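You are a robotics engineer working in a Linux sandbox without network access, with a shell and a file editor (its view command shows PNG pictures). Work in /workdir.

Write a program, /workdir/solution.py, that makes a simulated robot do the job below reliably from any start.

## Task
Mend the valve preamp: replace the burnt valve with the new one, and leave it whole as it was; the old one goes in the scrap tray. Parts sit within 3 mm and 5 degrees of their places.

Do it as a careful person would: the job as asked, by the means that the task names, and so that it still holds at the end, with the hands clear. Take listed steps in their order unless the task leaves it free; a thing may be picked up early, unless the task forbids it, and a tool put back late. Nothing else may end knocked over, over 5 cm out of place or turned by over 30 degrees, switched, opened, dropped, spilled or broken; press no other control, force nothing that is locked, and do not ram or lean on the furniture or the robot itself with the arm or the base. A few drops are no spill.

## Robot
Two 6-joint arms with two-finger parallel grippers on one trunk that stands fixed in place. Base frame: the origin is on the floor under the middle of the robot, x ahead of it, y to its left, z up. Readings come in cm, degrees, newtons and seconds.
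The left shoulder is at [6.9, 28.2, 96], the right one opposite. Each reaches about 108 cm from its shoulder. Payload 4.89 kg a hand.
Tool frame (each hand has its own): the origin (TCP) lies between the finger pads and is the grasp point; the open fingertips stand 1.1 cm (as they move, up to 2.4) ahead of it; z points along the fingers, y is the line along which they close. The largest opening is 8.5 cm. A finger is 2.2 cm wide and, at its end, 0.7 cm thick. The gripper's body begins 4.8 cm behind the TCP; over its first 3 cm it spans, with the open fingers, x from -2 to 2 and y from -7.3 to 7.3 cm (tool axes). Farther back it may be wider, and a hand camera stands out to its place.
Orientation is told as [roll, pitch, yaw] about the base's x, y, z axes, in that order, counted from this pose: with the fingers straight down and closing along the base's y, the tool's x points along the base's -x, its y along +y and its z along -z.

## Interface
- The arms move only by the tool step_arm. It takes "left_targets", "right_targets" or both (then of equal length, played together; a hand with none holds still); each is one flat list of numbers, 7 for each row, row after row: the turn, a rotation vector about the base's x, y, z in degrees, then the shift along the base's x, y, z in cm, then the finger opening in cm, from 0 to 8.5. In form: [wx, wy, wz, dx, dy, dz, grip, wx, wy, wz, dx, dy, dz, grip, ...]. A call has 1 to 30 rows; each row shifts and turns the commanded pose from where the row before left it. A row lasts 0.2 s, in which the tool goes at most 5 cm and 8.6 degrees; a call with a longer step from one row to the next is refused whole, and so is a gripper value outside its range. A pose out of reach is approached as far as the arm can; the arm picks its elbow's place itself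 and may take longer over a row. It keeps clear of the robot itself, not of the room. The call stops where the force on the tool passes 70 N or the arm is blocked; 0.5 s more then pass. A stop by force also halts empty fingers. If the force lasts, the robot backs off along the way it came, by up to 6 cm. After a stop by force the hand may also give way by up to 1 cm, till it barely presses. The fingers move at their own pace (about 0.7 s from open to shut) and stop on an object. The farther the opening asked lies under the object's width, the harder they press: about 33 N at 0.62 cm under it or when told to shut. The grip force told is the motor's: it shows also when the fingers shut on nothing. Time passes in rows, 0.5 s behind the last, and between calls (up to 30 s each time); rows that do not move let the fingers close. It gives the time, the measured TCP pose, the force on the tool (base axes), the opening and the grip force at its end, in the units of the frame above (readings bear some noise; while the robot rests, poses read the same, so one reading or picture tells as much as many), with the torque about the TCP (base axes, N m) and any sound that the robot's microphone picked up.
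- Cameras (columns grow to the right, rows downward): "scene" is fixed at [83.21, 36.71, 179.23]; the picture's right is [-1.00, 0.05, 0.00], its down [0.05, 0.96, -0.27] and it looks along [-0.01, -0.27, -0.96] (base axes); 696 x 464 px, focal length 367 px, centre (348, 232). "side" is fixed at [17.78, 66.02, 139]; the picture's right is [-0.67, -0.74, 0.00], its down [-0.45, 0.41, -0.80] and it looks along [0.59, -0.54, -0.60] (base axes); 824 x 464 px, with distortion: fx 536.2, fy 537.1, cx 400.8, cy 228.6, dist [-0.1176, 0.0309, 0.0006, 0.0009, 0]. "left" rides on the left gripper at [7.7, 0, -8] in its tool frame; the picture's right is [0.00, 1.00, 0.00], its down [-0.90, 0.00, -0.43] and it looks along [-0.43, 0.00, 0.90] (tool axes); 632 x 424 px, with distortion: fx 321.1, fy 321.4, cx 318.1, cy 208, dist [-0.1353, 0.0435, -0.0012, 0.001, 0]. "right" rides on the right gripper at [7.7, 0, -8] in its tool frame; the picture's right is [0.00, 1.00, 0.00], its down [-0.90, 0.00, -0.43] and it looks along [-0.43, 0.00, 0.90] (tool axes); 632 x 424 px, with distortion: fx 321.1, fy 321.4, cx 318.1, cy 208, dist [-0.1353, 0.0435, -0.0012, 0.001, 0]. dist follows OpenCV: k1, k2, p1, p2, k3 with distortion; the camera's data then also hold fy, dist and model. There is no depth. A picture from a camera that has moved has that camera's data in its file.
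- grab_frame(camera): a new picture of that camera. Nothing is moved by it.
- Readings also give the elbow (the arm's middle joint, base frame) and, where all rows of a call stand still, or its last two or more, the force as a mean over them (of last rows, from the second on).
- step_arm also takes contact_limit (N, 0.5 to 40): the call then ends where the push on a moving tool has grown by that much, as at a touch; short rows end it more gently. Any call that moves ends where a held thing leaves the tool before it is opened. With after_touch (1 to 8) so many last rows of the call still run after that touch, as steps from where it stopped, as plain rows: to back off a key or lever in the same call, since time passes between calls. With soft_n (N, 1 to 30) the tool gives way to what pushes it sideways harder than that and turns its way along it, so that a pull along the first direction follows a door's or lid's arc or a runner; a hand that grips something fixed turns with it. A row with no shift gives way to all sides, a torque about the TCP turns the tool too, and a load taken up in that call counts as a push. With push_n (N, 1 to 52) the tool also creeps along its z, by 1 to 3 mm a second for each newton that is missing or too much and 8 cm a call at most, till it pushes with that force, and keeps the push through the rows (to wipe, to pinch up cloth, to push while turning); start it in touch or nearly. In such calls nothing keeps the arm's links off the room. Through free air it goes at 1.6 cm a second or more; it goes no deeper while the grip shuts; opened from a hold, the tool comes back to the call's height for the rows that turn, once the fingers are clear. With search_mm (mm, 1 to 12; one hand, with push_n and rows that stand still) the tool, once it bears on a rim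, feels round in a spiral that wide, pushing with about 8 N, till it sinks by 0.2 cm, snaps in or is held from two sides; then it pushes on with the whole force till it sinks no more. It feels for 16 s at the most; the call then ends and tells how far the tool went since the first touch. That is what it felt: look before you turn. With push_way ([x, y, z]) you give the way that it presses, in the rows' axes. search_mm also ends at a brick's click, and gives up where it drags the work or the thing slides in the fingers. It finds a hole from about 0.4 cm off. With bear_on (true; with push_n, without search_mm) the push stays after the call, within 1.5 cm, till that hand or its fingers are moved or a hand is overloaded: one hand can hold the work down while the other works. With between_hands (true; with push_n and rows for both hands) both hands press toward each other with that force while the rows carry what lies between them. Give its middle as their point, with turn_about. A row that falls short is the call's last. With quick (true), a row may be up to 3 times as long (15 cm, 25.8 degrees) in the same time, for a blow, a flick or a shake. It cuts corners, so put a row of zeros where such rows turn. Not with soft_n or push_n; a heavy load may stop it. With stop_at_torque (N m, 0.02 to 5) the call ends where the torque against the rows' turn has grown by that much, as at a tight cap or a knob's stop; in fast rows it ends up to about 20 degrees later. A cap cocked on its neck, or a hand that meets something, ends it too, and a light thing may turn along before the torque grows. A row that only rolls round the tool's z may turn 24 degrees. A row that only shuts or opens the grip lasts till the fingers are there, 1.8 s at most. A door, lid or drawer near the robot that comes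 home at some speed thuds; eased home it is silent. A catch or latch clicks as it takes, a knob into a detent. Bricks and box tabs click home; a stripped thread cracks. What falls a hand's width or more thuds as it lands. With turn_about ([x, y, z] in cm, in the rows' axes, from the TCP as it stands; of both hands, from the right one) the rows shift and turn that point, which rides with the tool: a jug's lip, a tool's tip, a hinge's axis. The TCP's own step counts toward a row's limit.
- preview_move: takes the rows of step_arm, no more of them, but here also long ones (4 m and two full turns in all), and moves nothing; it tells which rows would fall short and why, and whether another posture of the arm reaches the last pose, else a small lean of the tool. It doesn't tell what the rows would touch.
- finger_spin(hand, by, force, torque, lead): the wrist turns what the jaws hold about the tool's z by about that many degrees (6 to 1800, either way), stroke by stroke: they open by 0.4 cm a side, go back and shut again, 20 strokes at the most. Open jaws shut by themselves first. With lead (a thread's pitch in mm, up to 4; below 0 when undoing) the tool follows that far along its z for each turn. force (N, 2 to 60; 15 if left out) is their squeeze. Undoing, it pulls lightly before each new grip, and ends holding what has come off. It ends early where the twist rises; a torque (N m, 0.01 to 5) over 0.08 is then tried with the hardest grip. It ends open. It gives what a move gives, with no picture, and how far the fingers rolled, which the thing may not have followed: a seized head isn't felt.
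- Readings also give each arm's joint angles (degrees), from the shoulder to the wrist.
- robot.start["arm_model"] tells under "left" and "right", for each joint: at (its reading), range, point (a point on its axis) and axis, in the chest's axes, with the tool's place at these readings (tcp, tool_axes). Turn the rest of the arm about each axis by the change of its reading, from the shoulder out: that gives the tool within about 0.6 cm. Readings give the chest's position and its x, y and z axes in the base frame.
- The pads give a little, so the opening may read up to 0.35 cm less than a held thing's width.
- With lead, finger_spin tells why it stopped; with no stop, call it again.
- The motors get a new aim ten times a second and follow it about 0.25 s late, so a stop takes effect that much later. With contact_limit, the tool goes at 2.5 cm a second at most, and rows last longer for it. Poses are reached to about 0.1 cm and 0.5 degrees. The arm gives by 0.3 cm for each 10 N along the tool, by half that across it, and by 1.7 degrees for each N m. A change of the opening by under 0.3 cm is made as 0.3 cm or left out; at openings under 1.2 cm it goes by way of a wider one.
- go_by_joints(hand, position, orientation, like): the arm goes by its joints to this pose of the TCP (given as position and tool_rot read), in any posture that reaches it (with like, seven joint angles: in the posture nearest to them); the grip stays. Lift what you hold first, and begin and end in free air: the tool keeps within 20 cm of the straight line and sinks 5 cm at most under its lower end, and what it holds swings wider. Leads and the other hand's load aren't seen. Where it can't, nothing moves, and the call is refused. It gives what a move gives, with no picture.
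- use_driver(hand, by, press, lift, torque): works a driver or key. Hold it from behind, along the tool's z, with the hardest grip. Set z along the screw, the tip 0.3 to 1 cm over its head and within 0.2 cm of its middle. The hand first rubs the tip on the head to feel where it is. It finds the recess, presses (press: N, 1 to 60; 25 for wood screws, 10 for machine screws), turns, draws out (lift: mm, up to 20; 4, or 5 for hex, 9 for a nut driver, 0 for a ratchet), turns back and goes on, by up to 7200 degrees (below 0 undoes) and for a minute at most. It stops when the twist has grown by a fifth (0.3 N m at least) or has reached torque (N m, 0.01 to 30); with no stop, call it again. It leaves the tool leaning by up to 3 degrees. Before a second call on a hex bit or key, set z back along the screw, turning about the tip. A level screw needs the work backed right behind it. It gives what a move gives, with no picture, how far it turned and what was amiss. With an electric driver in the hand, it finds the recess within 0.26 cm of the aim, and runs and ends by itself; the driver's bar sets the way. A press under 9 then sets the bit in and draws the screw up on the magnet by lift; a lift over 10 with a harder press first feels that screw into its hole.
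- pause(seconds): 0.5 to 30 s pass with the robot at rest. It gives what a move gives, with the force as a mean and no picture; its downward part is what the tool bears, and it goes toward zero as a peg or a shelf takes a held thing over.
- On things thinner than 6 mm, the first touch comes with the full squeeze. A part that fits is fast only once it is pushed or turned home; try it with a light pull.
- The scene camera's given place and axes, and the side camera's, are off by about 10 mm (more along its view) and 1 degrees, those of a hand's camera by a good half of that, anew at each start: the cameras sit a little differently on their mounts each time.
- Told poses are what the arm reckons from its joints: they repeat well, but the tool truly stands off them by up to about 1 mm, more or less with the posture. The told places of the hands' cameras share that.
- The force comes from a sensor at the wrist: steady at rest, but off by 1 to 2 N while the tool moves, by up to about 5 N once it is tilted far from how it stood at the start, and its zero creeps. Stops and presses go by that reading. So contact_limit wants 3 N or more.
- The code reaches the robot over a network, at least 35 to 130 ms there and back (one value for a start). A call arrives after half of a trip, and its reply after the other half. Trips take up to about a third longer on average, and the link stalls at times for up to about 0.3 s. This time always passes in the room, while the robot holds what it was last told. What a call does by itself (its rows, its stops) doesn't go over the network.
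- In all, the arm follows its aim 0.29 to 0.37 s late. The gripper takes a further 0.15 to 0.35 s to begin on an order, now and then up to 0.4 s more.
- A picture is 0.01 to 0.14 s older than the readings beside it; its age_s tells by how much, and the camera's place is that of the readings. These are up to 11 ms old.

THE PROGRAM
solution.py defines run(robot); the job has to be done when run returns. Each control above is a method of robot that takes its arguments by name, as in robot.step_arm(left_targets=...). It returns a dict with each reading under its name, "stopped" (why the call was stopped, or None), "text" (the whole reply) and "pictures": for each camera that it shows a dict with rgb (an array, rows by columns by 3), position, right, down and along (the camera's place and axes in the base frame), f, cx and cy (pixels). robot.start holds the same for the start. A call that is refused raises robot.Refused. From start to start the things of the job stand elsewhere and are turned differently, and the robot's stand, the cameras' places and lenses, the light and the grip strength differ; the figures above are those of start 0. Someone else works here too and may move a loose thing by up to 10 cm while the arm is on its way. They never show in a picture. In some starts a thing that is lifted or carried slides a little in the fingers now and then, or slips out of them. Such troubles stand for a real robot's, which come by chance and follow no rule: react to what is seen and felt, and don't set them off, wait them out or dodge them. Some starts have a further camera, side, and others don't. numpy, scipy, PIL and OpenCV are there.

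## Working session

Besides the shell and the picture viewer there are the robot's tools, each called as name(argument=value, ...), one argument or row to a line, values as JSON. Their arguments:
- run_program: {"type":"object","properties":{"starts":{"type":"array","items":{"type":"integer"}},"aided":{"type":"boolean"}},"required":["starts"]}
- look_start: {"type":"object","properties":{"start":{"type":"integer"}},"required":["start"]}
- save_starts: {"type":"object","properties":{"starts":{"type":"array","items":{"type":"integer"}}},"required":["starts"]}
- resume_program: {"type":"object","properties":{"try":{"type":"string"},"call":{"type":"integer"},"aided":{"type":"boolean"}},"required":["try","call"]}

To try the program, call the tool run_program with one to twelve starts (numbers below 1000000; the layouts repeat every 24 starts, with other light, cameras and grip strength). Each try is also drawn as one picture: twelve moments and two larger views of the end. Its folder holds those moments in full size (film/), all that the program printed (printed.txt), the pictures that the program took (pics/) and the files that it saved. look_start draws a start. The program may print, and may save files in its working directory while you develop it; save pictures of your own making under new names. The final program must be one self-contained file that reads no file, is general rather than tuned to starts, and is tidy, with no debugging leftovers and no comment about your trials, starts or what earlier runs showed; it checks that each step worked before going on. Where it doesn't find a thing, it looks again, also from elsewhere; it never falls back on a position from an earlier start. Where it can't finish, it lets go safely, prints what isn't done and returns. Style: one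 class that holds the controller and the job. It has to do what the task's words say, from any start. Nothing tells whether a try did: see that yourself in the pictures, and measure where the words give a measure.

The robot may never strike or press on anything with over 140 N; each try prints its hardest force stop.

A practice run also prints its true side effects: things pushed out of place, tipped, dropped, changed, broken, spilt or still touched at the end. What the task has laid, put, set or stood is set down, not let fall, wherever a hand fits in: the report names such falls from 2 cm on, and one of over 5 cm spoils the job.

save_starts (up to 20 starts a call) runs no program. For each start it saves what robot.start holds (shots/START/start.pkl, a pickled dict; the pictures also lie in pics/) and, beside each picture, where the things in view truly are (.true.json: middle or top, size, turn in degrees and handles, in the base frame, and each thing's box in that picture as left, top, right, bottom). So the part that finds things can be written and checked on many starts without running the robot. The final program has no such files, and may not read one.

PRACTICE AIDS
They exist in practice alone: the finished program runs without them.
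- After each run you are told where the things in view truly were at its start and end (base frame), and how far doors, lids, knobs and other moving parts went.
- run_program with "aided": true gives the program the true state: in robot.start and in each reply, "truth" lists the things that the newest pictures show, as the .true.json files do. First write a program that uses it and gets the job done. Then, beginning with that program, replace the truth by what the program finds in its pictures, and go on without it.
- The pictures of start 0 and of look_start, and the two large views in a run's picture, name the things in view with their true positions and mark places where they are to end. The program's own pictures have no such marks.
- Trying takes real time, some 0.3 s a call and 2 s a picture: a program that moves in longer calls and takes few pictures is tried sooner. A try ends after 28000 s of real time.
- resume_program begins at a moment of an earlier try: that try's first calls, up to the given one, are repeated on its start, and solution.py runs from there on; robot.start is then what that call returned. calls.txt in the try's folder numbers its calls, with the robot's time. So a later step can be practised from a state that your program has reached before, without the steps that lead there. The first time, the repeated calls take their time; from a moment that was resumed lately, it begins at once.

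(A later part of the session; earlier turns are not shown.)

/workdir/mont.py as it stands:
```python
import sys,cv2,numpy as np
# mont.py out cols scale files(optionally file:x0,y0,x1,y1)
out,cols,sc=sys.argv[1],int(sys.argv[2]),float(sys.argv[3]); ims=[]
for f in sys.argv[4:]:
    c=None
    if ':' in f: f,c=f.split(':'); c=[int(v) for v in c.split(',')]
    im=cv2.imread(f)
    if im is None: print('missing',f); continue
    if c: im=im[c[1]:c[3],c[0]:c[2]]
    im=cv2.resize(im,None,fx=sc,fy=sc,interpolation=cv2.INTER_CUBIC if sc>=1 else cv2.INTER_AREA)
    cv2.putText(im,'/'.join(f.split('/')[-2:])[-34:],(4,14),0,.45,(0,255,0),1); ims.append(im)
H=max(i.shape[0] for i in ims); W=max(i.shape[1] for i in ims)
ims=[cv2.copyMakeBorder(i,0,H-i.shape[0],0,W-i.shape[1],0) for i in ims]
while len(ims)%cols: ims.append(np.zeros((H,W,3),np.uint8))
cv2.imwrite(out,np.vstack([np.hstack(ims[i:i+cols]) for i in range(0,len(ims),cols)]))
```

View /workdir/runs/041_start171/film.png

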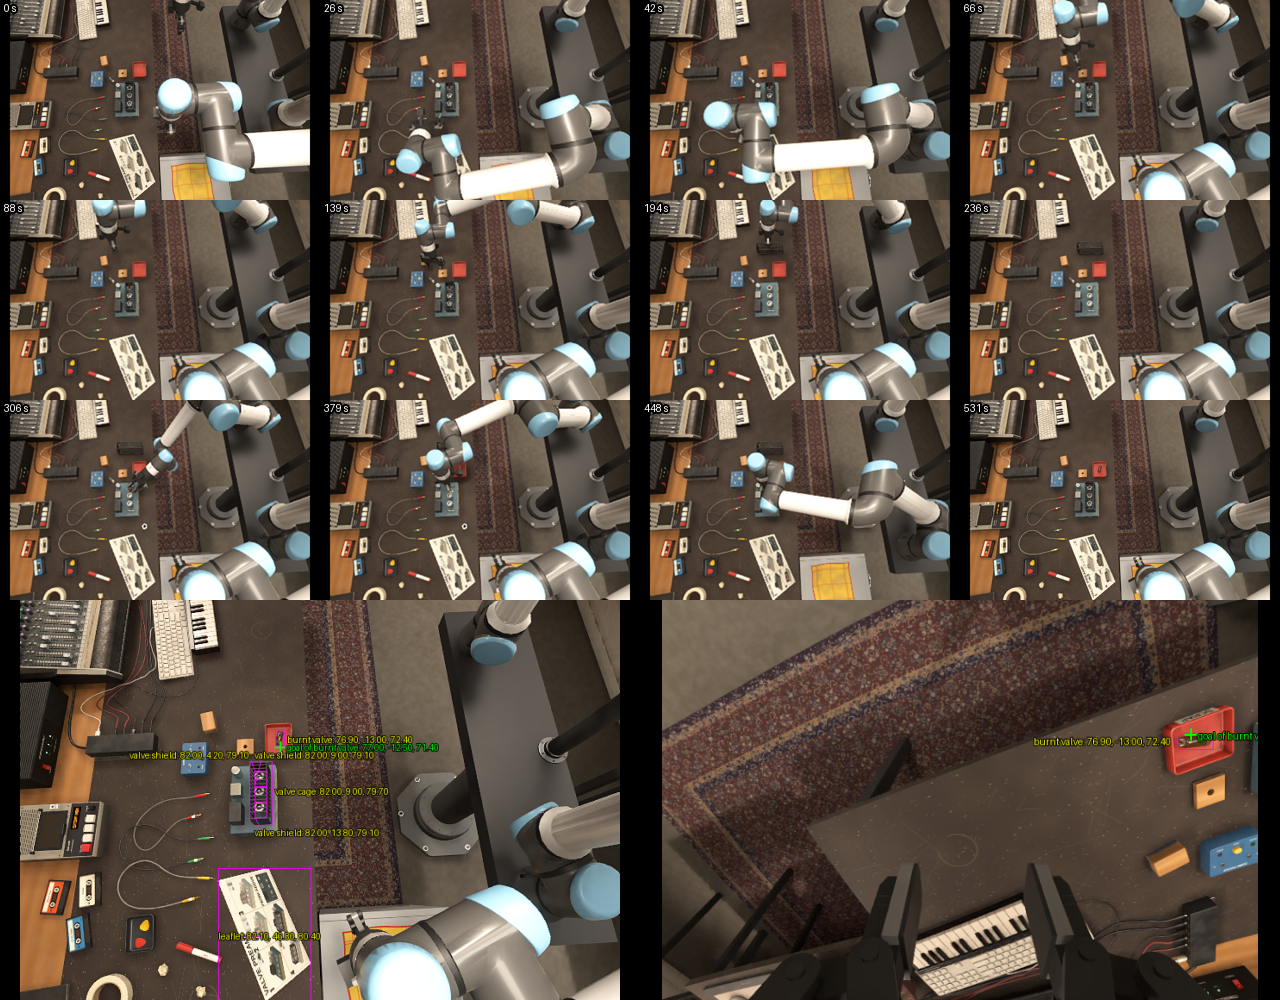

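run_program(
  starts=[179,180,181,182,183,184,185,186,187,188,189,190],
  aided=false,
)

```text
start 179: the program ran to its end; ended at 554 s after 247 calls; force stops 0; side effects: none; picture: runs/042_start179/film.png
truly, at the start (base frame, cm): clear valve middle [87.0, 18.8, 79.0], turned -90.0 degrees; clear valve middle [87.0, 14.0, 79.0], turned -90.0 degrees; new valve middle [91.7, -10.9, 72.0], turned 74.0 degrees; valve shield middle [87.0, 18.8, 79.1], turned -90.0 degrees; valve shield middle [87.0, 14.0, 79.1], turned -90.0 degrees; valve shield middle [87.0, 9.2, 79.1], turned -90.0 degrees; valve cage middle [87.0, 14.0, 79.7], turned -90.0 degrees; burnt valve middle [87.0, 9.2, 79.0], turned -90.0 degrees; scrap tray top [82.0, -7.5, 71.4], turned -90.0 degrees; scrap tray middle [82.0, -7.5, 72.3], turned -90.0 degrees
truly, at the end (base frame, cm): clear valve middle [87.0, 18.8, 79.0], turned -90.0 degrees; clear valve middle [87.0, 14.0, 79.0], turned -90.0 degrees; new valve middle [87.0, 9.2, 79.0], turned 178.0 degrees; valve shield middle [87.0, 18.8, 79.1], turned -90.0 degrees; valve shield middle [87.0, 14.0, 79.1], turned -90.0 degrees; valve shield middle [87.0, 9.2, 79.1], turned -90.0 degrees; valve cage middle [87.0, 14.0, 79.7], turned -90.0 degrees; burnt valve middle [82.0, -7.6, 72.4], turned -150.0 degrees; scrap tray top [82.0, -7.5, 71.4], turned -90.0 degrees
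truly, parts that move: test button slides from 0 (shut) to 2 (open) mm: -0 at the start, -0 to -0 on the way, -0 at the end; ctrl key slides from 0 (shut) to 2 (open) mm: -0 at the start, -0 to -0 on the way, -0 at the end
The preamp is mended.

start 180: the program ran to its end; ended at 551 s after 238 calls; force stops 0; side effects: none; picture: runs/042_start180/film.png
truly, at the start (base frame, cm): clear valve middle [87.0, 8.8, 79.0], turned -90.0 degrees; clear valve middle [87.0, 4.0, 79.0], turned -90.0 degrees; new valve middle [79.3, 8.5, 72.0], turned -108.0 degrees; valve shield middle [87.0, 8.8, 79.1], turned -90.0 degrees; valve shield middle [87.0, 4.0, 79.1], turned -90.0 degrees; valve shield middle [87.0, -0.8, 79.1], turned -90.0 degrees; valve cage middle [87.0, 4.0, 79.7], turned -90.0 degrees; burnt valve middle [87.0, -0.8, 79.0], turned -90.0 degrees; scrap tray top [82.0, -17.5, 71.4], turned -90.0 degrees; leaflet middle [86.2, 40.7, 80.4], turned -69.0 degrees; scrap tray middle [82.0, -17.5, 72.3], turned -90.0 degrees; valve preamp middle [90.0, 4.0, 75.9], turned -90.0 degrees
truly, at the end (base frame, cm): clear valve middle [87.0, 8.8, 79.0], turned -90.0 degrees; clear valve middle [87.0, 4.0, 79.0], turned -90.0 degrees; new valve middle [87.0, -0.8, 79.0], turned -152.0 degrees; valve shield middle [87.0, 8.8, 79.1], turned -90.0 degrees; valve shield middle [87.0, 4.0, 79.1], turned -90.0 degrees; valve shield middle [87.0, -0.8, 79.1], turned -89.0 degrees; valve cage middle [87.0, 4.0, 79.7], turned -90.0 degrees; burnt valve middle [82.0, -17.6, 72.4], turned -15.0 degrees; scrap tray top [82.0, -17.5, 71.4], turned -90.0 degrees
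truly, parts that move: test button slides from 0 (shut) to 2 (open) mm: -0 at the start, -0 to -0 on the way, -0 at the end; ctrl key slides from 0 (shut) to 2 (open) mm: -0 at the start, -0 to -0 on the way, -0 at the end; shift key slides from 0 (shut) to 2 (open) mm: -0 at the start, -0 to -0 on the way, -0 at the end; low c piano key turns from 0 (shut) to 4 (open) degrees: -0 at the start, -0 to -0 on the way, -0 at the end; low d piano key turns from 0 (shut) to 4 (open) degrees: -0 at the start, -0 to -0 on the way, -0 at the end
The preamp is mended.

start 181: the program ran to its end; ended at 633 s after 266 calls; force stops 0; side effects: none; picture: runs/042_start181/film.png
truly, at the start (base frame, cm): clear valve middle [77.0, 23.8, 79.0], turned -90.0 degrees; clear valve middle [77.0, 19.0, 79.0], turned -90.0 degrees; new valve middle [70.1, 10.1, 72.0], turned -19.0 degrees; valve shield middle [77.0, 23.8, 79.1], turned -90.0 degrees; valve shield middle [77.0, 19.0, 79.1], turned -90.0 degrees; valve shield middle [77.0, 14.2, 79.1], turned -90.0 degrees; valve cage middle [77.0, 19.0, 79.7], turned -90.0 degrees; burnt valve middle [77.0, 14.2, 79.0], turned -90.0 degrees; scrap tray top [72.0, -2.5, 71.4], turned -90.0 degrees; leaflet middle [81.7, 51.9, 80.4], turned -90.0 degrees; scrap tray middle [72.0, -2.5, 72.3], turned -90.0 degrees; valve holder middle [83.5, -0.5, 71.7], turned -90.0 degrees
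truly, at the end (base frame, cm): clear valve middle [77.0, 23.8, 79.0], turned -90.0 degrees; clear valve middle [77.0, 19.0, 79.0], turned -90.0 degrees; new valve middle [77.0, 14.2, 79.0], turned -110.0 degrees; valve shield middle [77.0, 23.8, 79.1], turned -90.0 degrees; valve shield middle [77.0, 19.0, 79.1], turned -90.0 degrees; valve shield middle [77.0, 14.2, 79.1], turned -89.0 degrees; valve cage middle [77.0, 19.0, 79.7], turned -90.0 degrees; burnt valve middle [72.1, -2.5, 72.4], turned 0.0 degrees; scrap tray top [72.0, -2.5, 71.4], turned -90.0 degrees; leaflet middle [81.7, 51.9, 80.4], turned -90.0 degrees
truly, parts that move: test button slides from 0 (shut) to 2 (open) mm: -0 at the start, -0 to -0 on the way, -0 at the end; ctrl key slides from 0 (shut) to 2 (open) mm: -0 at the start, -0 to -0 on the way, -0 at the end; shift key slides from 0 (shut) to 2 (open) mm: -0 at the start, -0 to -0 on the way, -0 at the end; low c piano key turns from 0 (shut) to 4 (open) degrees: -0 at the start, -0 to -0 on the way, -0 at the end; fn key slides from 0 (shut) to 2 (open) mm: -0 at the start, -0 to -0 on the way, -0 at the end
cage: it slipped out of the fingers
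The preamp is mended.

start 182: the program ran to its end; ended at 564 s after 247 calls; force stops 0; side effects: none; picture: runs/042_start182/film.png
truly, at the start (base frame, cm): clear valve middle [82.0, 13.8, 79.0], turned -90.0 degrees; clear valve middle [82.0, 9.0, 79.0], turned -90.0 degrees; new valve middle [91.7, -16.7, 72.1], turned -123.0 degrees; valve shield middle [82.0, 13.8, 79.1], turned -90.0 degrees; valve shield middle [82.0, 9.0, 79.1], turned -90.0 degrees; valve shield middle [82.0, 4.2, 79.1], turned -90.0 degrees; valve cage middle [82.0, 9.0, 79.7], turned -90.0 degrees; burnt valve middle [82.0, 4.2, 79.0], turned -90.0 degrees; scrap tray top [77.0, -12.5, 71.4], turned -90.0 degrees; scrap tray middle [77.0, -12.5, 72.3], turned -90.0 degrees
truly, at the end (base frame, cm): clear valve middle [82.0, 13.8, 79.0], turned -90.0 degrees; clear valve middle [82.0, 9.0, 79.0], turned -90.0 degrees; new valve middle [82.0, 4.2, 79.0], turned -82.0 degrees; valve shield middle [82.0, 13.8, 79.1], turned -90.0 degrees; valve shield middle [82.0, 9.0, 79.1], turned -90.0 degrees; valve shield middle [82.0, 4.2, 79.1], turned -92.0 degrees; valve cage middle [82.0, 9.0, 79.7], turned -90.0 degrees; burnt valve middle [77.0, -12.4, 72.4], turned -14.0 degrees; scrap tray top [77.0, -12.5, 71.4], turned -90.0 degrees; leaflet middle [81.0, 43.2, 80.4], turned -68.0 degrees
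truly, parts that move: test button slides from 0 (shut) to 2 (open) mm: -0 at the start, -0 to -0 on the way, -0 at the end; ctrl key slides from 0 (shut) to 2 (open) mm: -0 at the start, -0 to -0 on the way, -0 at the end; low c piano key turns from 0 (shut) to 4 (open) degrees: -0 at the start, -0 to -0 on the way, -0 at the end; fn key slides from 0 (shut) to 2 (open) mm: -0 at the start, -0 to -0 on the way, -0 at the end
The preamp is mended.

start 183: the program ran to its end; ended at 598 s after 250 calls; force stops 0; side effects: none; picture: runs/042_start183/film.png
truly, at the start (base frame, cm): clear valve middle [82.0, 13.8, 79.0], turned -90.0 degrees; clear valve middle [82.0, 9.0, 79.0], turned -90.0 degrees; new valve middle [74.6, 11.2, 72.0], turned 34.0 degrees; valve shield middle [82.0, 13.8, 79.1], turned -90.0 degrees; valve shield middle [82.0, 9.0, 79.1], turned -90.0 degrees; valve shield middle [82.0, 4.2, 79.1], turned -90.0 degrees; valve cage middle [82.0, 9.0, 79.7], turned -90.0 degrees; burnt valve middle [82.0, 4.2, 79.0], turned -90.0 degrees; scrap tray top [77.0, -12.5, 71.4], turned -90.0 degrees; leaflet middle [81.7, 42.0, 80.4], turned -70.0 degrees
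truly, at the end (base frame, cm): clear valve middle [82.0, 13.8, 79.0], turned -90.0 degrees; clear valve middle [82.0, 9.0, 79.0], turned -90.0 degrees; new valve middle [82.0, 4.2, 79.0], turned -168.0 degrees; valve shield middle [82.0, 13.8, 79.1], turned -90.0 degrees; valve shield middle [82.0, 9.0, 79.1], turned -90.0 degrees; valve shield middle [82.0, 4.2, 79.1], turned -93.0 degrees; valve cage middle [82.0, 9.0, 79.7], turned -90.0 degrees; burnt valve middle [77.1, -12.6, 72.4], turned -15.0 degrees; scrap tray top [77.0, -12.5, 71.4], turned -90.0 degrees; leaflet middle [81.7, 42.0, 80.4], turned -70.0 degrees
truly, parts that move: test button slides from 0 (shut) to 2 (open) mm: -0 at the start, -0 to -0 on the way, -0 at the end; low c piano key turns from 0 (shut) to 4 (open) degrees: -0 at the start, -0 to -0 on the way, -0 at the end; shift key slides from 0 (shut) to 2 (open) mm: -0 at the start, -0 to -0 on the way, -0 at the end
The preamp is mended.

start 184: the program ran to its end; ended at 543 s after 247 calls; force stops 0; side effects: none; picture: runs/042_start184/film.png
truly, at the start (base frame, cm): clear valve middle [87.0, 23.8, 79.0], turned -90.0 degrees; clear valve middle [87.0, 19.0, 79.0], turned -90.0 degrees; new valve middle [96.5, 2.2, 72.0], turned -9.0 degrees; valve shield middle [87.0, 23.8, 79.1], turned -90.0 degrees; valve shield middle [87.0, 19.0, 79.1], turned -90.0 degrees; valve shield middle [87.0, 14.2, 79.1], turned -90.0 degrees; valve cage middle [87.0, 19.0, 79.7], turned -90.0 degrees; burnt valve middle [87.0, 14.2, 79.0], turned -90.0 degrees; scrap tray top [82.0, -2.5, 71.4], turned -90.0 degrees; leaflet middle [86.8, 53.6, 80.4], turned -71.0 degrees; valve preamp middle [90.0, 19.0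, 75.9], turned -90.0 degrees; scrap tray middle [82.0, -2.5, 72.3], turned -90.0 degrees
truly, at the end (base frame, cm): clear valve middle [87.0, 23.8, 79.0], turned -90.0 degrees; clear valve middle [87.0, 19.0, 79.0], turned -90.0 degrees; new valve middle [87.0, 14.2, 79.0], turned 169.0 degrees; valve shield middle [87.0, 23.8, 79.1], turned -90.0 degrees; valve shield middle [87.0, 19.0, 79.1], turned -90.0 degrees; valve shield middle [87.0, 14.2, 79.1], turned -91.0 degrees; valve cage middle [87.0, 19.0, 79.7], turned -90.0 degrees; burnt valve middle [81.9, -2.6, 72.4], turned 15.0 degrees; scrap tray top [82.0, -2.5, 71.4], turned -90.0 degrees
truly, parts that move: test button slides from 0 (shut) to 2 (open) mm: -0 at the start, -0 to -0 on the way, -0 at the end
The preamp is mended.

start 185: the program ran to its end; ended at 605 s after 267 calls; force stops 0; side effects: none; picture: runs/042_start185/film.png
truly, at the start (base frame, cm): clear valve middle [82.0, 13.8, 79.0], turned -90.0 degrees; clear valve middle [82.0, 9.0, 79.0], turned -90.0 degrees; new valve middle [73.6, 8.1, 72.0], turned -96.0 degrees; valve shield middle [82.0, 13.8, 79.1], turned -90.0 degrees; valve shield middle [82.0, 9.0, 79.1], turned -90.0 degrees; valve shield middle [82.0, 4.2, 79.1], turned -90.0 degrees; valve cage middle [82.0, 9.0, 79.7], turned -90.0 degrees; burnt valve middle [82.0, 4.2, 79.0], turned -90.0 degrees; scrap tray top [77.0, -12.5, 71.4], turned -90.0 degrees
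truly, at the end (base frame, cm): clear valve middle [82.0, 13.8, 79.0], turned -90.0 degrees; clear valve middle [82.0, 9.0, 79.0], turned -90.0 degrees; new valve middle [82.0, 4.2, 79.0], turned -159.0 degrees; valve shield middle [82.0, 13.8, 79.1], turned -90.0 degrees; valve shield middle [82.0, 9.0, 79.1], turned -90.0 degrees; valve shield middle [82.0, 4.2, 79.1], turned -90.0 degrees; valve cage middle [82.0, 9.0, 79.7], turned -90.0 degrees; burnt valve middle [77.0, -12.4, 72.4], turned -14.0 degrees; scrap tray top [77.0, -12.5, 71.4], turned -90.0 degrees; leaflet middle [80.8, 44.0, 80.4], turned -70.0 degrees
truly, parts that move: test button slides from 0 (shut) to 2 (open) mm: -0 at the start, -0 to -0 on the way, -0 at the end; ctrl key slides from 0 (shut) to 2 (open) mm: -0 at the start, -0 to -0 on the way, -0 at the end; low c piano key turns from 0 (shut) to 4 (open) degrees: -0 at the start, -0 to -0 on the way, -0 at the end; shift key slides from 0 (shut) to 2 (open) mm: -0 at the start, -0 to -0 on the way, -0 at the end; fn key slides from 0 (shut) to 2 (open) mm: -0 at the start, -0 to -0 on the way, -0 at the end
cage: it slipped out of the fingers
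The preamp is mended.

start 186: the program ran to its end; ended at 819 s after 357 calls; force stops 0; side effects: none; picture: runs/042_start186/film.png
truly, at the start (base frame, cm): clear valve middle [82.0, 23.8, 79.0], turned -90.0 degrees; clear valve middle [82.0, 19.0, 79.0], turned -90.0 degrees; new valve middle [75.3, 6.8, 72.0], turned -138.0 degrees; valve shield middle [82.0, 23.8, 79.1], turned -90.0 degrees; valve shield middle [82.0, 19.0, 79.1], turned -90.0 degrees; valve shield middle [82.0, 14.2, 79.1], turned -90.0 degrees; valve cage middle [82.0, 19.0, 79.7], turned -90.0 degrees; burnt valve middle [82.0, 14.2, 79.0], turned -90.0 degrees; scrap tray top [78.5, -0.9, 71.4], turned 0.0 degrees; leaflet middle [81.8, 51.6, 80.4], turned -68.0 degrees; scrap tray middle [78.5, -0.9, 72.3], turned 0.0 degrees
truly, at the end (base frame, cm): clear valve middle [82.0, 23.8, 79.0], turned -90.0 degrees; clear valve middle [82.0, 19.0, 79.0], turned -90.0 degrees; new valve middle [82.0, 14.2, 79.0], turned -175.0 degrees; valve shield middle [82.0, 23.8, 79.1], turned -90.0 degrees; valve shield middle [82.0, 19.0, 79.1], turned -90.0 degrees; valve shield middle [82.0, 14.2, 79.1], turned -95.0 degrees; valve cage middle [82.0, 19.0, 79.7], turned -90.0 degrees; burnt valve middle [78.8, -1.0, 72.4], turned 76.0 degrees; scrap tray top [78.5, -0.9, 71.4], turned 0.0 degrees; leaflet middle [81.8, 51.6, 80.4], turned -68.0 degrees
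truly, parts that move: test button slides from 0 (shut) to 2 (open) mm: -0 at the start, -0 to -0 on the way, -0 at the end; ctrl key slides from 0 (shut) to 2 (open) mm: -0 at the start, -0 to -0 on the way, -0 at the end; low c piano key turns from 0 (shut) to 4 (open) degrees: -0 at the start, -0 to -0 on the way, -0 at the end; low d piano key turns from 0 (shut) to 4 (open) degrees: -0 at the start, -0 to -0 on the way, -0 at the end; low c sharp piano key turns from 0 (shut) to 4 (open) degrees: -0 at the start, -0 to -0 on the way, -0 at the end; fn key slides from 0 (shut) to 2 (open) mm: -0 at the start, -0 to -0 on the way, -0 at the end; shift key slides from 0 (shut) to 2 (open) mm: -0 at the start, -0 to -0 on the way, -0 at the end; low d sharp piano key turns from 0 (shut) to 4 (open) degrees: -0 at the start, -0 to -0 on the way, -0 at the end
cage: it slipped out of the fingers
cage: the fingers did not get round it
The preamp is mended.

start 187: the program ran to its end; ended at 588 s after 265 calls; force stops 0; side effects: none; picture: runs/042_start187/film.png
truly, at the start (base frame, cm): clear valve middle [87.0, 18.8, 79.0], turned -90.0 degrees; clear valve middle [87.0, 14.0, 79.0], turned -90.0 degrees; new valve middle [96.0, -13.2, 72.0], turned 87.0 degrees; valve shield middle [87.0, 18.8, 79.1], turned -90.0 degrees; valve shield middle [87.0, 14.0, 79.1], turned -90.0 degrees; valve shield middle [87.0, 9.2, 79.1], turned -90.0 degrees; valve cage middle [87.0, 14.0, 79.7], turned -90.0 degrees; burnt valve middle [87.0, 9.2, 79.0], turned -90.0 degrees; scrap tray top [82.0, -7.5, 71.4], turned -90.0 degrees; scrap tray middle [82.0, -7.5, 72.3], turned -90.0 degrees; leaflet middle [86.7, 45.5, 80.4], turned -70.0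 degrees
truly, at the end (base frame, cm): clear valve middle [87.0, 18.8, 79.0], turned -90.0 degrees; clear valve middle [87.0, 14.0, 79.0], turned -90.0 degrees; new valve middle [87.0, 9.2, 79.0], turned -2.0 degrees; valve shield middle [87.0, 18.8, 79.1], turned -90.0 degrees; valve shield middle [87.0, 14.0, 79.1], turned -90.0 degrees; valve shield middle [87.0, 9.2, 79.1], turned -92.0 degrees; valve cage middle [87.0, 14.0, 79.7], turned -90.0 degrees; burnt valve middle [82.0, -7.6, 72.4], turned -151.0 degrees; scrap tray top [82.0, -7.5, 71.4], turned -90.0 degrees
truly, parts that move: test button slides from 0 (shut) to 2 (open) mm: -0 at the start, -0 to -0 on the way, -0 at the end; ctrl key slides from 0 (shut) to 2 (open) mm: -0 at the start, -0 to -0 on the way, -0 at the end; shift key slides from 0 (shut) to 2 (open) mm: -0 at the start, -0 to -0 on the way, -0 at the end; low c piano key turns from 0 (shut) to 4 (open) degrees: -0 at the start, -0 to -0 on the way, -0 at the end; fn key slides from 0 (shut) to 2 (open) mm: -0 at the start, -0 to -0 on the way, -0 at the end
new valve: the new valve is not where it was
The preamp is mended.

start 188: the program ran to its end; ended at 672 s after 296 calls; force stops 0; side effects: none; picture: runs/042_start188/film.png
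truly, at the start (base frame, cm): clear valve middle [77.0, 8.8, 79.0], turned -90.0 degrees; clear valve middle [77.0, 4.0, 79.0], turned -90.0 degrees; new valve middle [86.9, -18.5, 72.0], turned -28.0 degrees; valve shield middle [77.0, 8.8, 79.1], turned -90.0 degrees; valve shield middle [77.0, 4.0, 79.1], turned -90.0 degrees; valve shield middle [77.0, -0.8, 79.1], turned -90.0 degrees; valve cage middle [77.0, 4.0, 79.7], turned -90.0 degrees; burnt valve middle [77.0, -0.8, 79.0], turned -90.0 degrees; scrap tray top [72.0, -17.5, 71.4], turned -90.0 degrees; scrap tray middle [72.0, -17.5, 72.3], turned -90.0 degrees; leaflet middle [77.0, 39.5, 80.4], turned -70.0 degrees; valve holder middle [85.2, -13.2, 71.7], turned -105.0 degrees
truly, at the end (base frame, cm): clear valve middle [77.0, 8.8, 79.0], turned -90.0 degrees; clear valve middle [77.0, 4.0, 79.0], turned -90.0 degrees; new valve middle [77.0, -0.8, 79.0], turned -77.0 degrees; valve shield middle [77.0, 8.8, 79.1], turned -90.0 degrees; valve shield middle [77.0, 4.0, 79.1], turned -90.0 degrees; valve shield middle [77.0, -0.8, 79.1], turned -90.0 degrees; valve cage middle [77.0, 4.0, 79.7], turned -90.0 degrees; burnt valve middle [72.1, -17.5, 72.4], turned -15.0 degrees; scrap tray top [72.0, -17.5, 71.4], turned -90.0 degrees; leaflet middle [77.0, 39.5, 80.4], turned -70.0 degrees
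truly, parts that move: test button slides from 0 (shut) to 2 (open) mm: -0 at the start, -0 to -0 on the way, -0 at the end; ctrl key slides from 0 (shut) to 2 (open) mm: -0 at the start, -0 to -0 on the way, -0 at the end; low c piano key turns from 0 (shut) to 4 (open) degrees: -0 at the start, -0 to -0 on the way, -0 at the end
new valve: the fingers did not get round it
The preamp is mended.

start 189: the program ran to its end; ended at 636 s after 285 calls; force stops 0; side effects: none; picture: runs/042_start189/film.png
truly, at the start (base frame, cm): clear valve middle [78.3, 11.9, 79.0], turned -135.0 degrees; clear valve middle [75.0, 8.5, 79.0], turned -135.0 degrees; new valve middle [71.9, -8.6, 72.0], turned -34.0 degrees; valve shield middle [78.3, 11.9, 79.1], turned -135.0 degrees; valve shield middle [75.0, 8.5, 79.1], turned -135.0 degrees; valve shield middle [71.6, 5.1, 79.1], turned -135.0 degrees; valve cage middle [75.0, 8.5, 79.7], turned -135.0 degrees; burnt valve middle [71.6, 5.1, 79.0], turned -135.0 degrees; scrap tray top [57.7, -2.3, 71.4], turned -26.0 degrees; felt cleaning block middle [67.9, -25.5, 72.6], turned -123.0 degrees; valve holder middle [65.8, -9.9, 71.7], turned -135.0 degrees; test button middle [79.0, -17.5, 74.6], slid to -0.0 (shut 0.0, open 0.2); scrap tray middle [57.7, -2.3, 72.3], turned -26.0 degrees; cord tester middle [80.3, -18.7, 72.6], turned -135.0 degrees; valve preamp middle [77.1, 6.4, 75.9], turned -135.0 degrees
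truly, at the end (base frame, cm): clear valve middle [78.3, 11.9, 79.0], turned -135.0 degrees; clear valve middle [75.0, 8.5, 79.0], turned -135.0 degrees; new valve middle [71.6, 5.1, 79.0], turned 143.0 degrees; valve shield middle [78.3, 11.9, 79.1], turned -135.0 degrees; valve shield middle [75.0, 8.5, 79.1], turned -135.0 degrees; valve shield middle [71.6, 5.1, 79.1], turned -132.0 degrees; valve cage middle [75.0, 8.5, 79.7], turned -135.0 degrees; burnt valve middle [57.6, -3.1, 72.5], turned -101.0 degrees; scrap tray top [57.7, -2.3, 71.4], turned -26.0 degrees; low c sharp piano key middle [47.2, -51.5, 73.9], turned to -0.0 degrees (shut 0.0, open 4.0); caps key middle [60.9, -49.9, 72.1], slid to -0.0 (shut 0.0, open 0.2); shift key middle [58.9, -49.1, 72.0], slid to -0.0 (shut 0.0, open 0.2); letter a key middle [59.3, -52.1, 72.1], slid to -0.0 (shut 0.0, open 0.2); tab key middle [62.7, -50.9, 72.2], slid to -0.0 (shut 0.0, open 0.2); letter q key middle [61.2, -52.9, 72.2], slid to -0.0 (shut 0.0, open 0.2); letter y key middle [57.0, -51.7, 72.0], slid to -0.0 (shut 0.0, open 0.2)
truly, parts that move: test button slides from 0 (shut) to 2 (open) mm: -0 at the start, -0 to -0 on the way, -0 at the end; low c sharp piano key turns from 0 (shut) to 4 (open) degrees: -0 at the start, -0 to -0 on the way, -0 at the end; caps key slides from 0 (shut) to 2 (open) mm: -0 at the start, -0 to -0 on the way, -0 at the end; shift key slides from 0 (shut) to 2 (open) mm: -0 at the start, -0 to -0 on the way, -0 at the end; letter a key slides from 0 (shut) to 2 (open) mm: -0 at the start, -0 to -0 on the way, -0 at the end; tab key slides from 0 (shut) to 2 (open) mm: -0 at the start, -0 to -0 on the way, -0 at the end; letter q key slides from 0 (shut) to 2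 (open) mm: -0 at the start, -0 to -0 on the way, -0 at the end; letter y key slides from 0 (shut) to 2 (open) mm: -0 at the start, -0 to -0 on the way, -0 at the end
cage: it slipped out of the fingers
The preamp is mended.

start 190: the program ran to its end; ended at 541 s after 253 calls; force stops 0; side effects: none; picture: runs/042_start190/film.png
truly, at the start (base frame, cm): clear valve middle [82.0, 18.8, 79.0], turned -90.0 degrees; clear valve middle [82.0, 14.0, 79.0], turned -90.0 degrees; new valve middle [86.1, -7.7, 72.0], turned 178.0 degrees; valve shield middle [82.0, 18.8, 79.1], turned -90.0 degrees; valve shield middle [82.0, 14.0, 79.1], turned -90.0 degrees; valve shield middle [82.0, 9.2, 79.1], turned -90.0 degrees; valve cage middle [82.0, 14.0, 79.7], turned -90.0 degrees; burnt valve middle [82.0, 9.2, 79.0], turned -90.0 degrees; scrap tray top [77.0, -7.5, 71.4], turned -90.0 degrees; scrap tray middle [77.0, -7.5, 72.3], turned -90.0 degrees
truly, at the end (base frame, cm): clear valve middle [82.0, 18.8, 79.0], turned -90.0 degrees; clear valve middle [82.0, 14.0, 79.0], turned -90.0 degrees; new valve middle [82.0, 9.2, 79.0], turned -158.0 degrees; valve shield middle [82.0, 18.8, 79.1], turned -90.0 degrees; valve shield middle [82.0, 14.0, 79.1], turned -90.0 degrees; valve shield middle [82.0, 9.2, 79.1], turned -94.0 degrees; valve cage middle [82.0, 14.0, 79.7], turned -90.0 degrees; burnt valve middle [76.9, -7.5, 72.4], turned -15.0 degrees; scrap tray top [77.0, -7.5, 71.4], turned -90.0 degrees; leaflet middle [81.3, 48.6, 80.4], turned -70.0 degrees
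truly, parts that move: test button slides from 0 (shut) to 2 (open) mm: -0 at the start, -0 to -0 on the way, -0 at the end; ctrl key slides from 0 (shut) to 2 (open) mm: -0 at the start, -0 to -0 on the way, -0 at the end; fn key slides from 0 (shut) to 2 (open) mm: -0 at the start, -0 to -0 on the way, -0 at the end; shift key slides from 0 (shut) to 2 (open) mm: -0 at the start, -0 to -0 on the way, -0 at the end
The preamp is mended.
```

View /workdir/runs/042_start186/film.png

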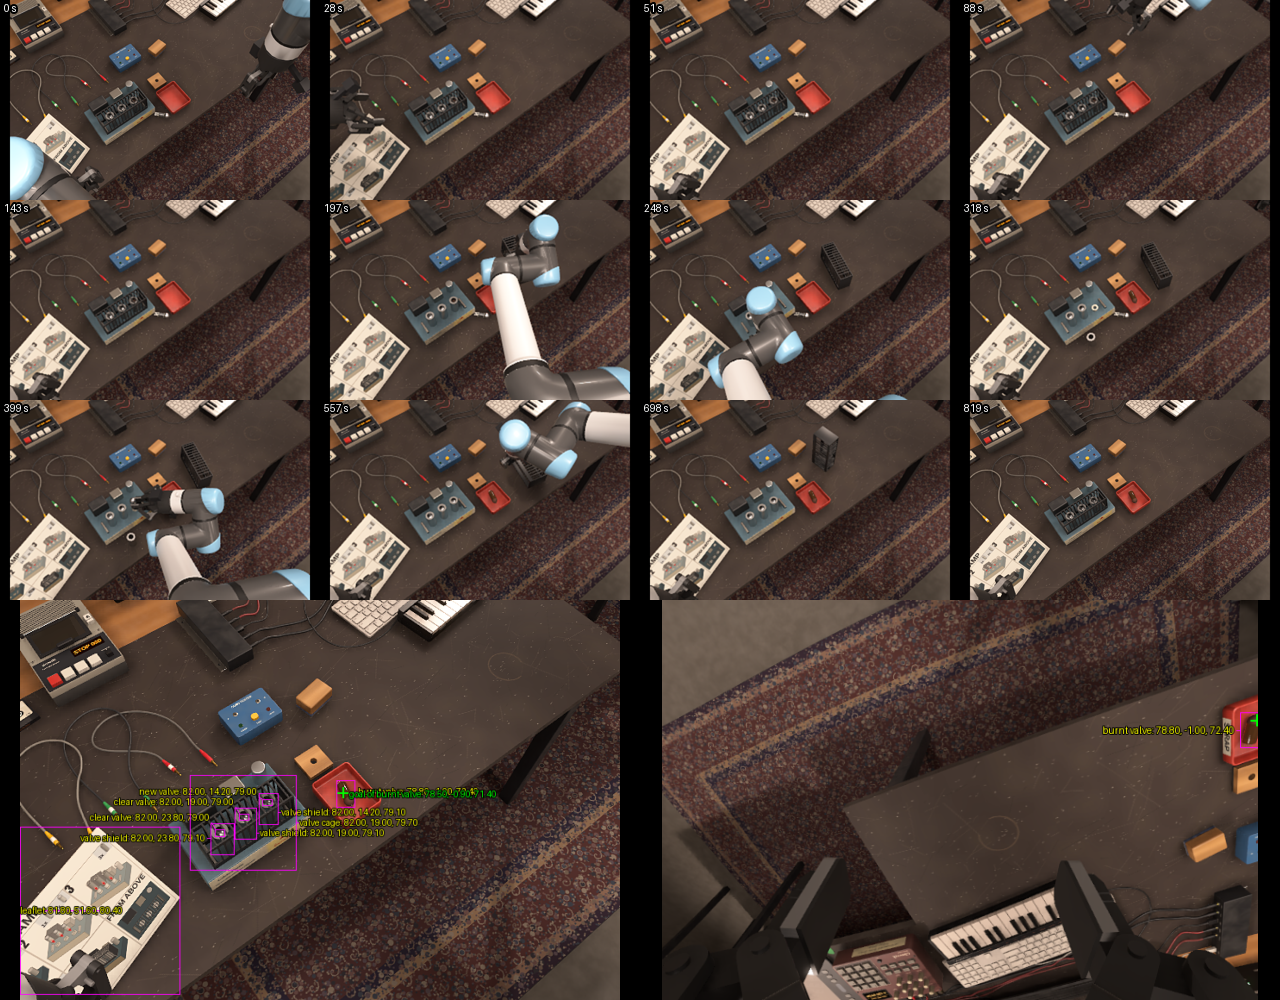

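```bash
cd /workdir && cmp solution.py final_ok8.py && cmp solution.py runs/042_start186/solution.py && echo same
for s in 041_start171 042_start181 042_start185 042_start186 042_start189; do echo $s $(ls runs/$s/pics/*.png | xargs -n1 basename | sed 's/.png//; s/_left/l/; s/_right/r/' | tail -n +21 | tr '\n' ' '); done
```

```text
same
041_start171 072r 077r 095r 099r 102r 106r 109r 115l 128l 136l 151r 160r 164r 175r 204l 215l 239r 250r
042_start181 073l 077l 096r 100r 103r 107r 110r 117l 130l 138l 153r 156r 165r 171l 182l 191l 198r 208r 237l 248l 272r 283r 287r
042_start185 074l 077l 100l 103l 106l 110l 113l 122r 133r 141r 147l 159l 168l 183r 191r 198l 210l 238l 248l 272r 282r 286r
042_start186 075l 078l 092l 101l 104l 117l 126l 141r 150r 157l 168l 177l 180l 192l 221l 232l 259l 274r 277r 280r 284r 287r 290r 300r 307r 315l 330r 333r 336r 339r 342r 350l 361l 369l 372l 384l
042_start189 070r 073r 092l 095l 098l 102l 105l 113r 125r 134r 140l 152l 155l 164l 177l 185l 192r 204r 213r 218l 230l 259l 270l 291r 302r
```

```bash
cd /workdir && ./py mont.py v/a.png 3 0.66 runs/041_start171/pics/099_right.png runs/042_start181/pics/100_right.png runs/042_start185/pics/103_left.png runs/042_start189/pics/095_left.png runs/042_start186/pics/277_right.png runs/042_start186/pics/287_right.png
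```

```text
(no output)
```

View /workdir/v/a.png

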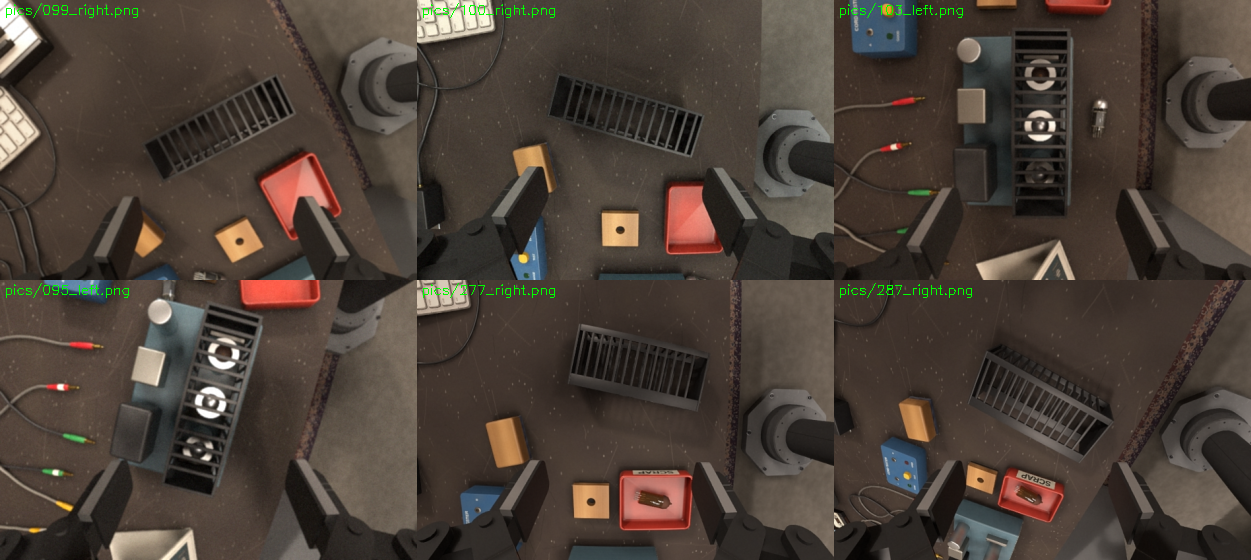

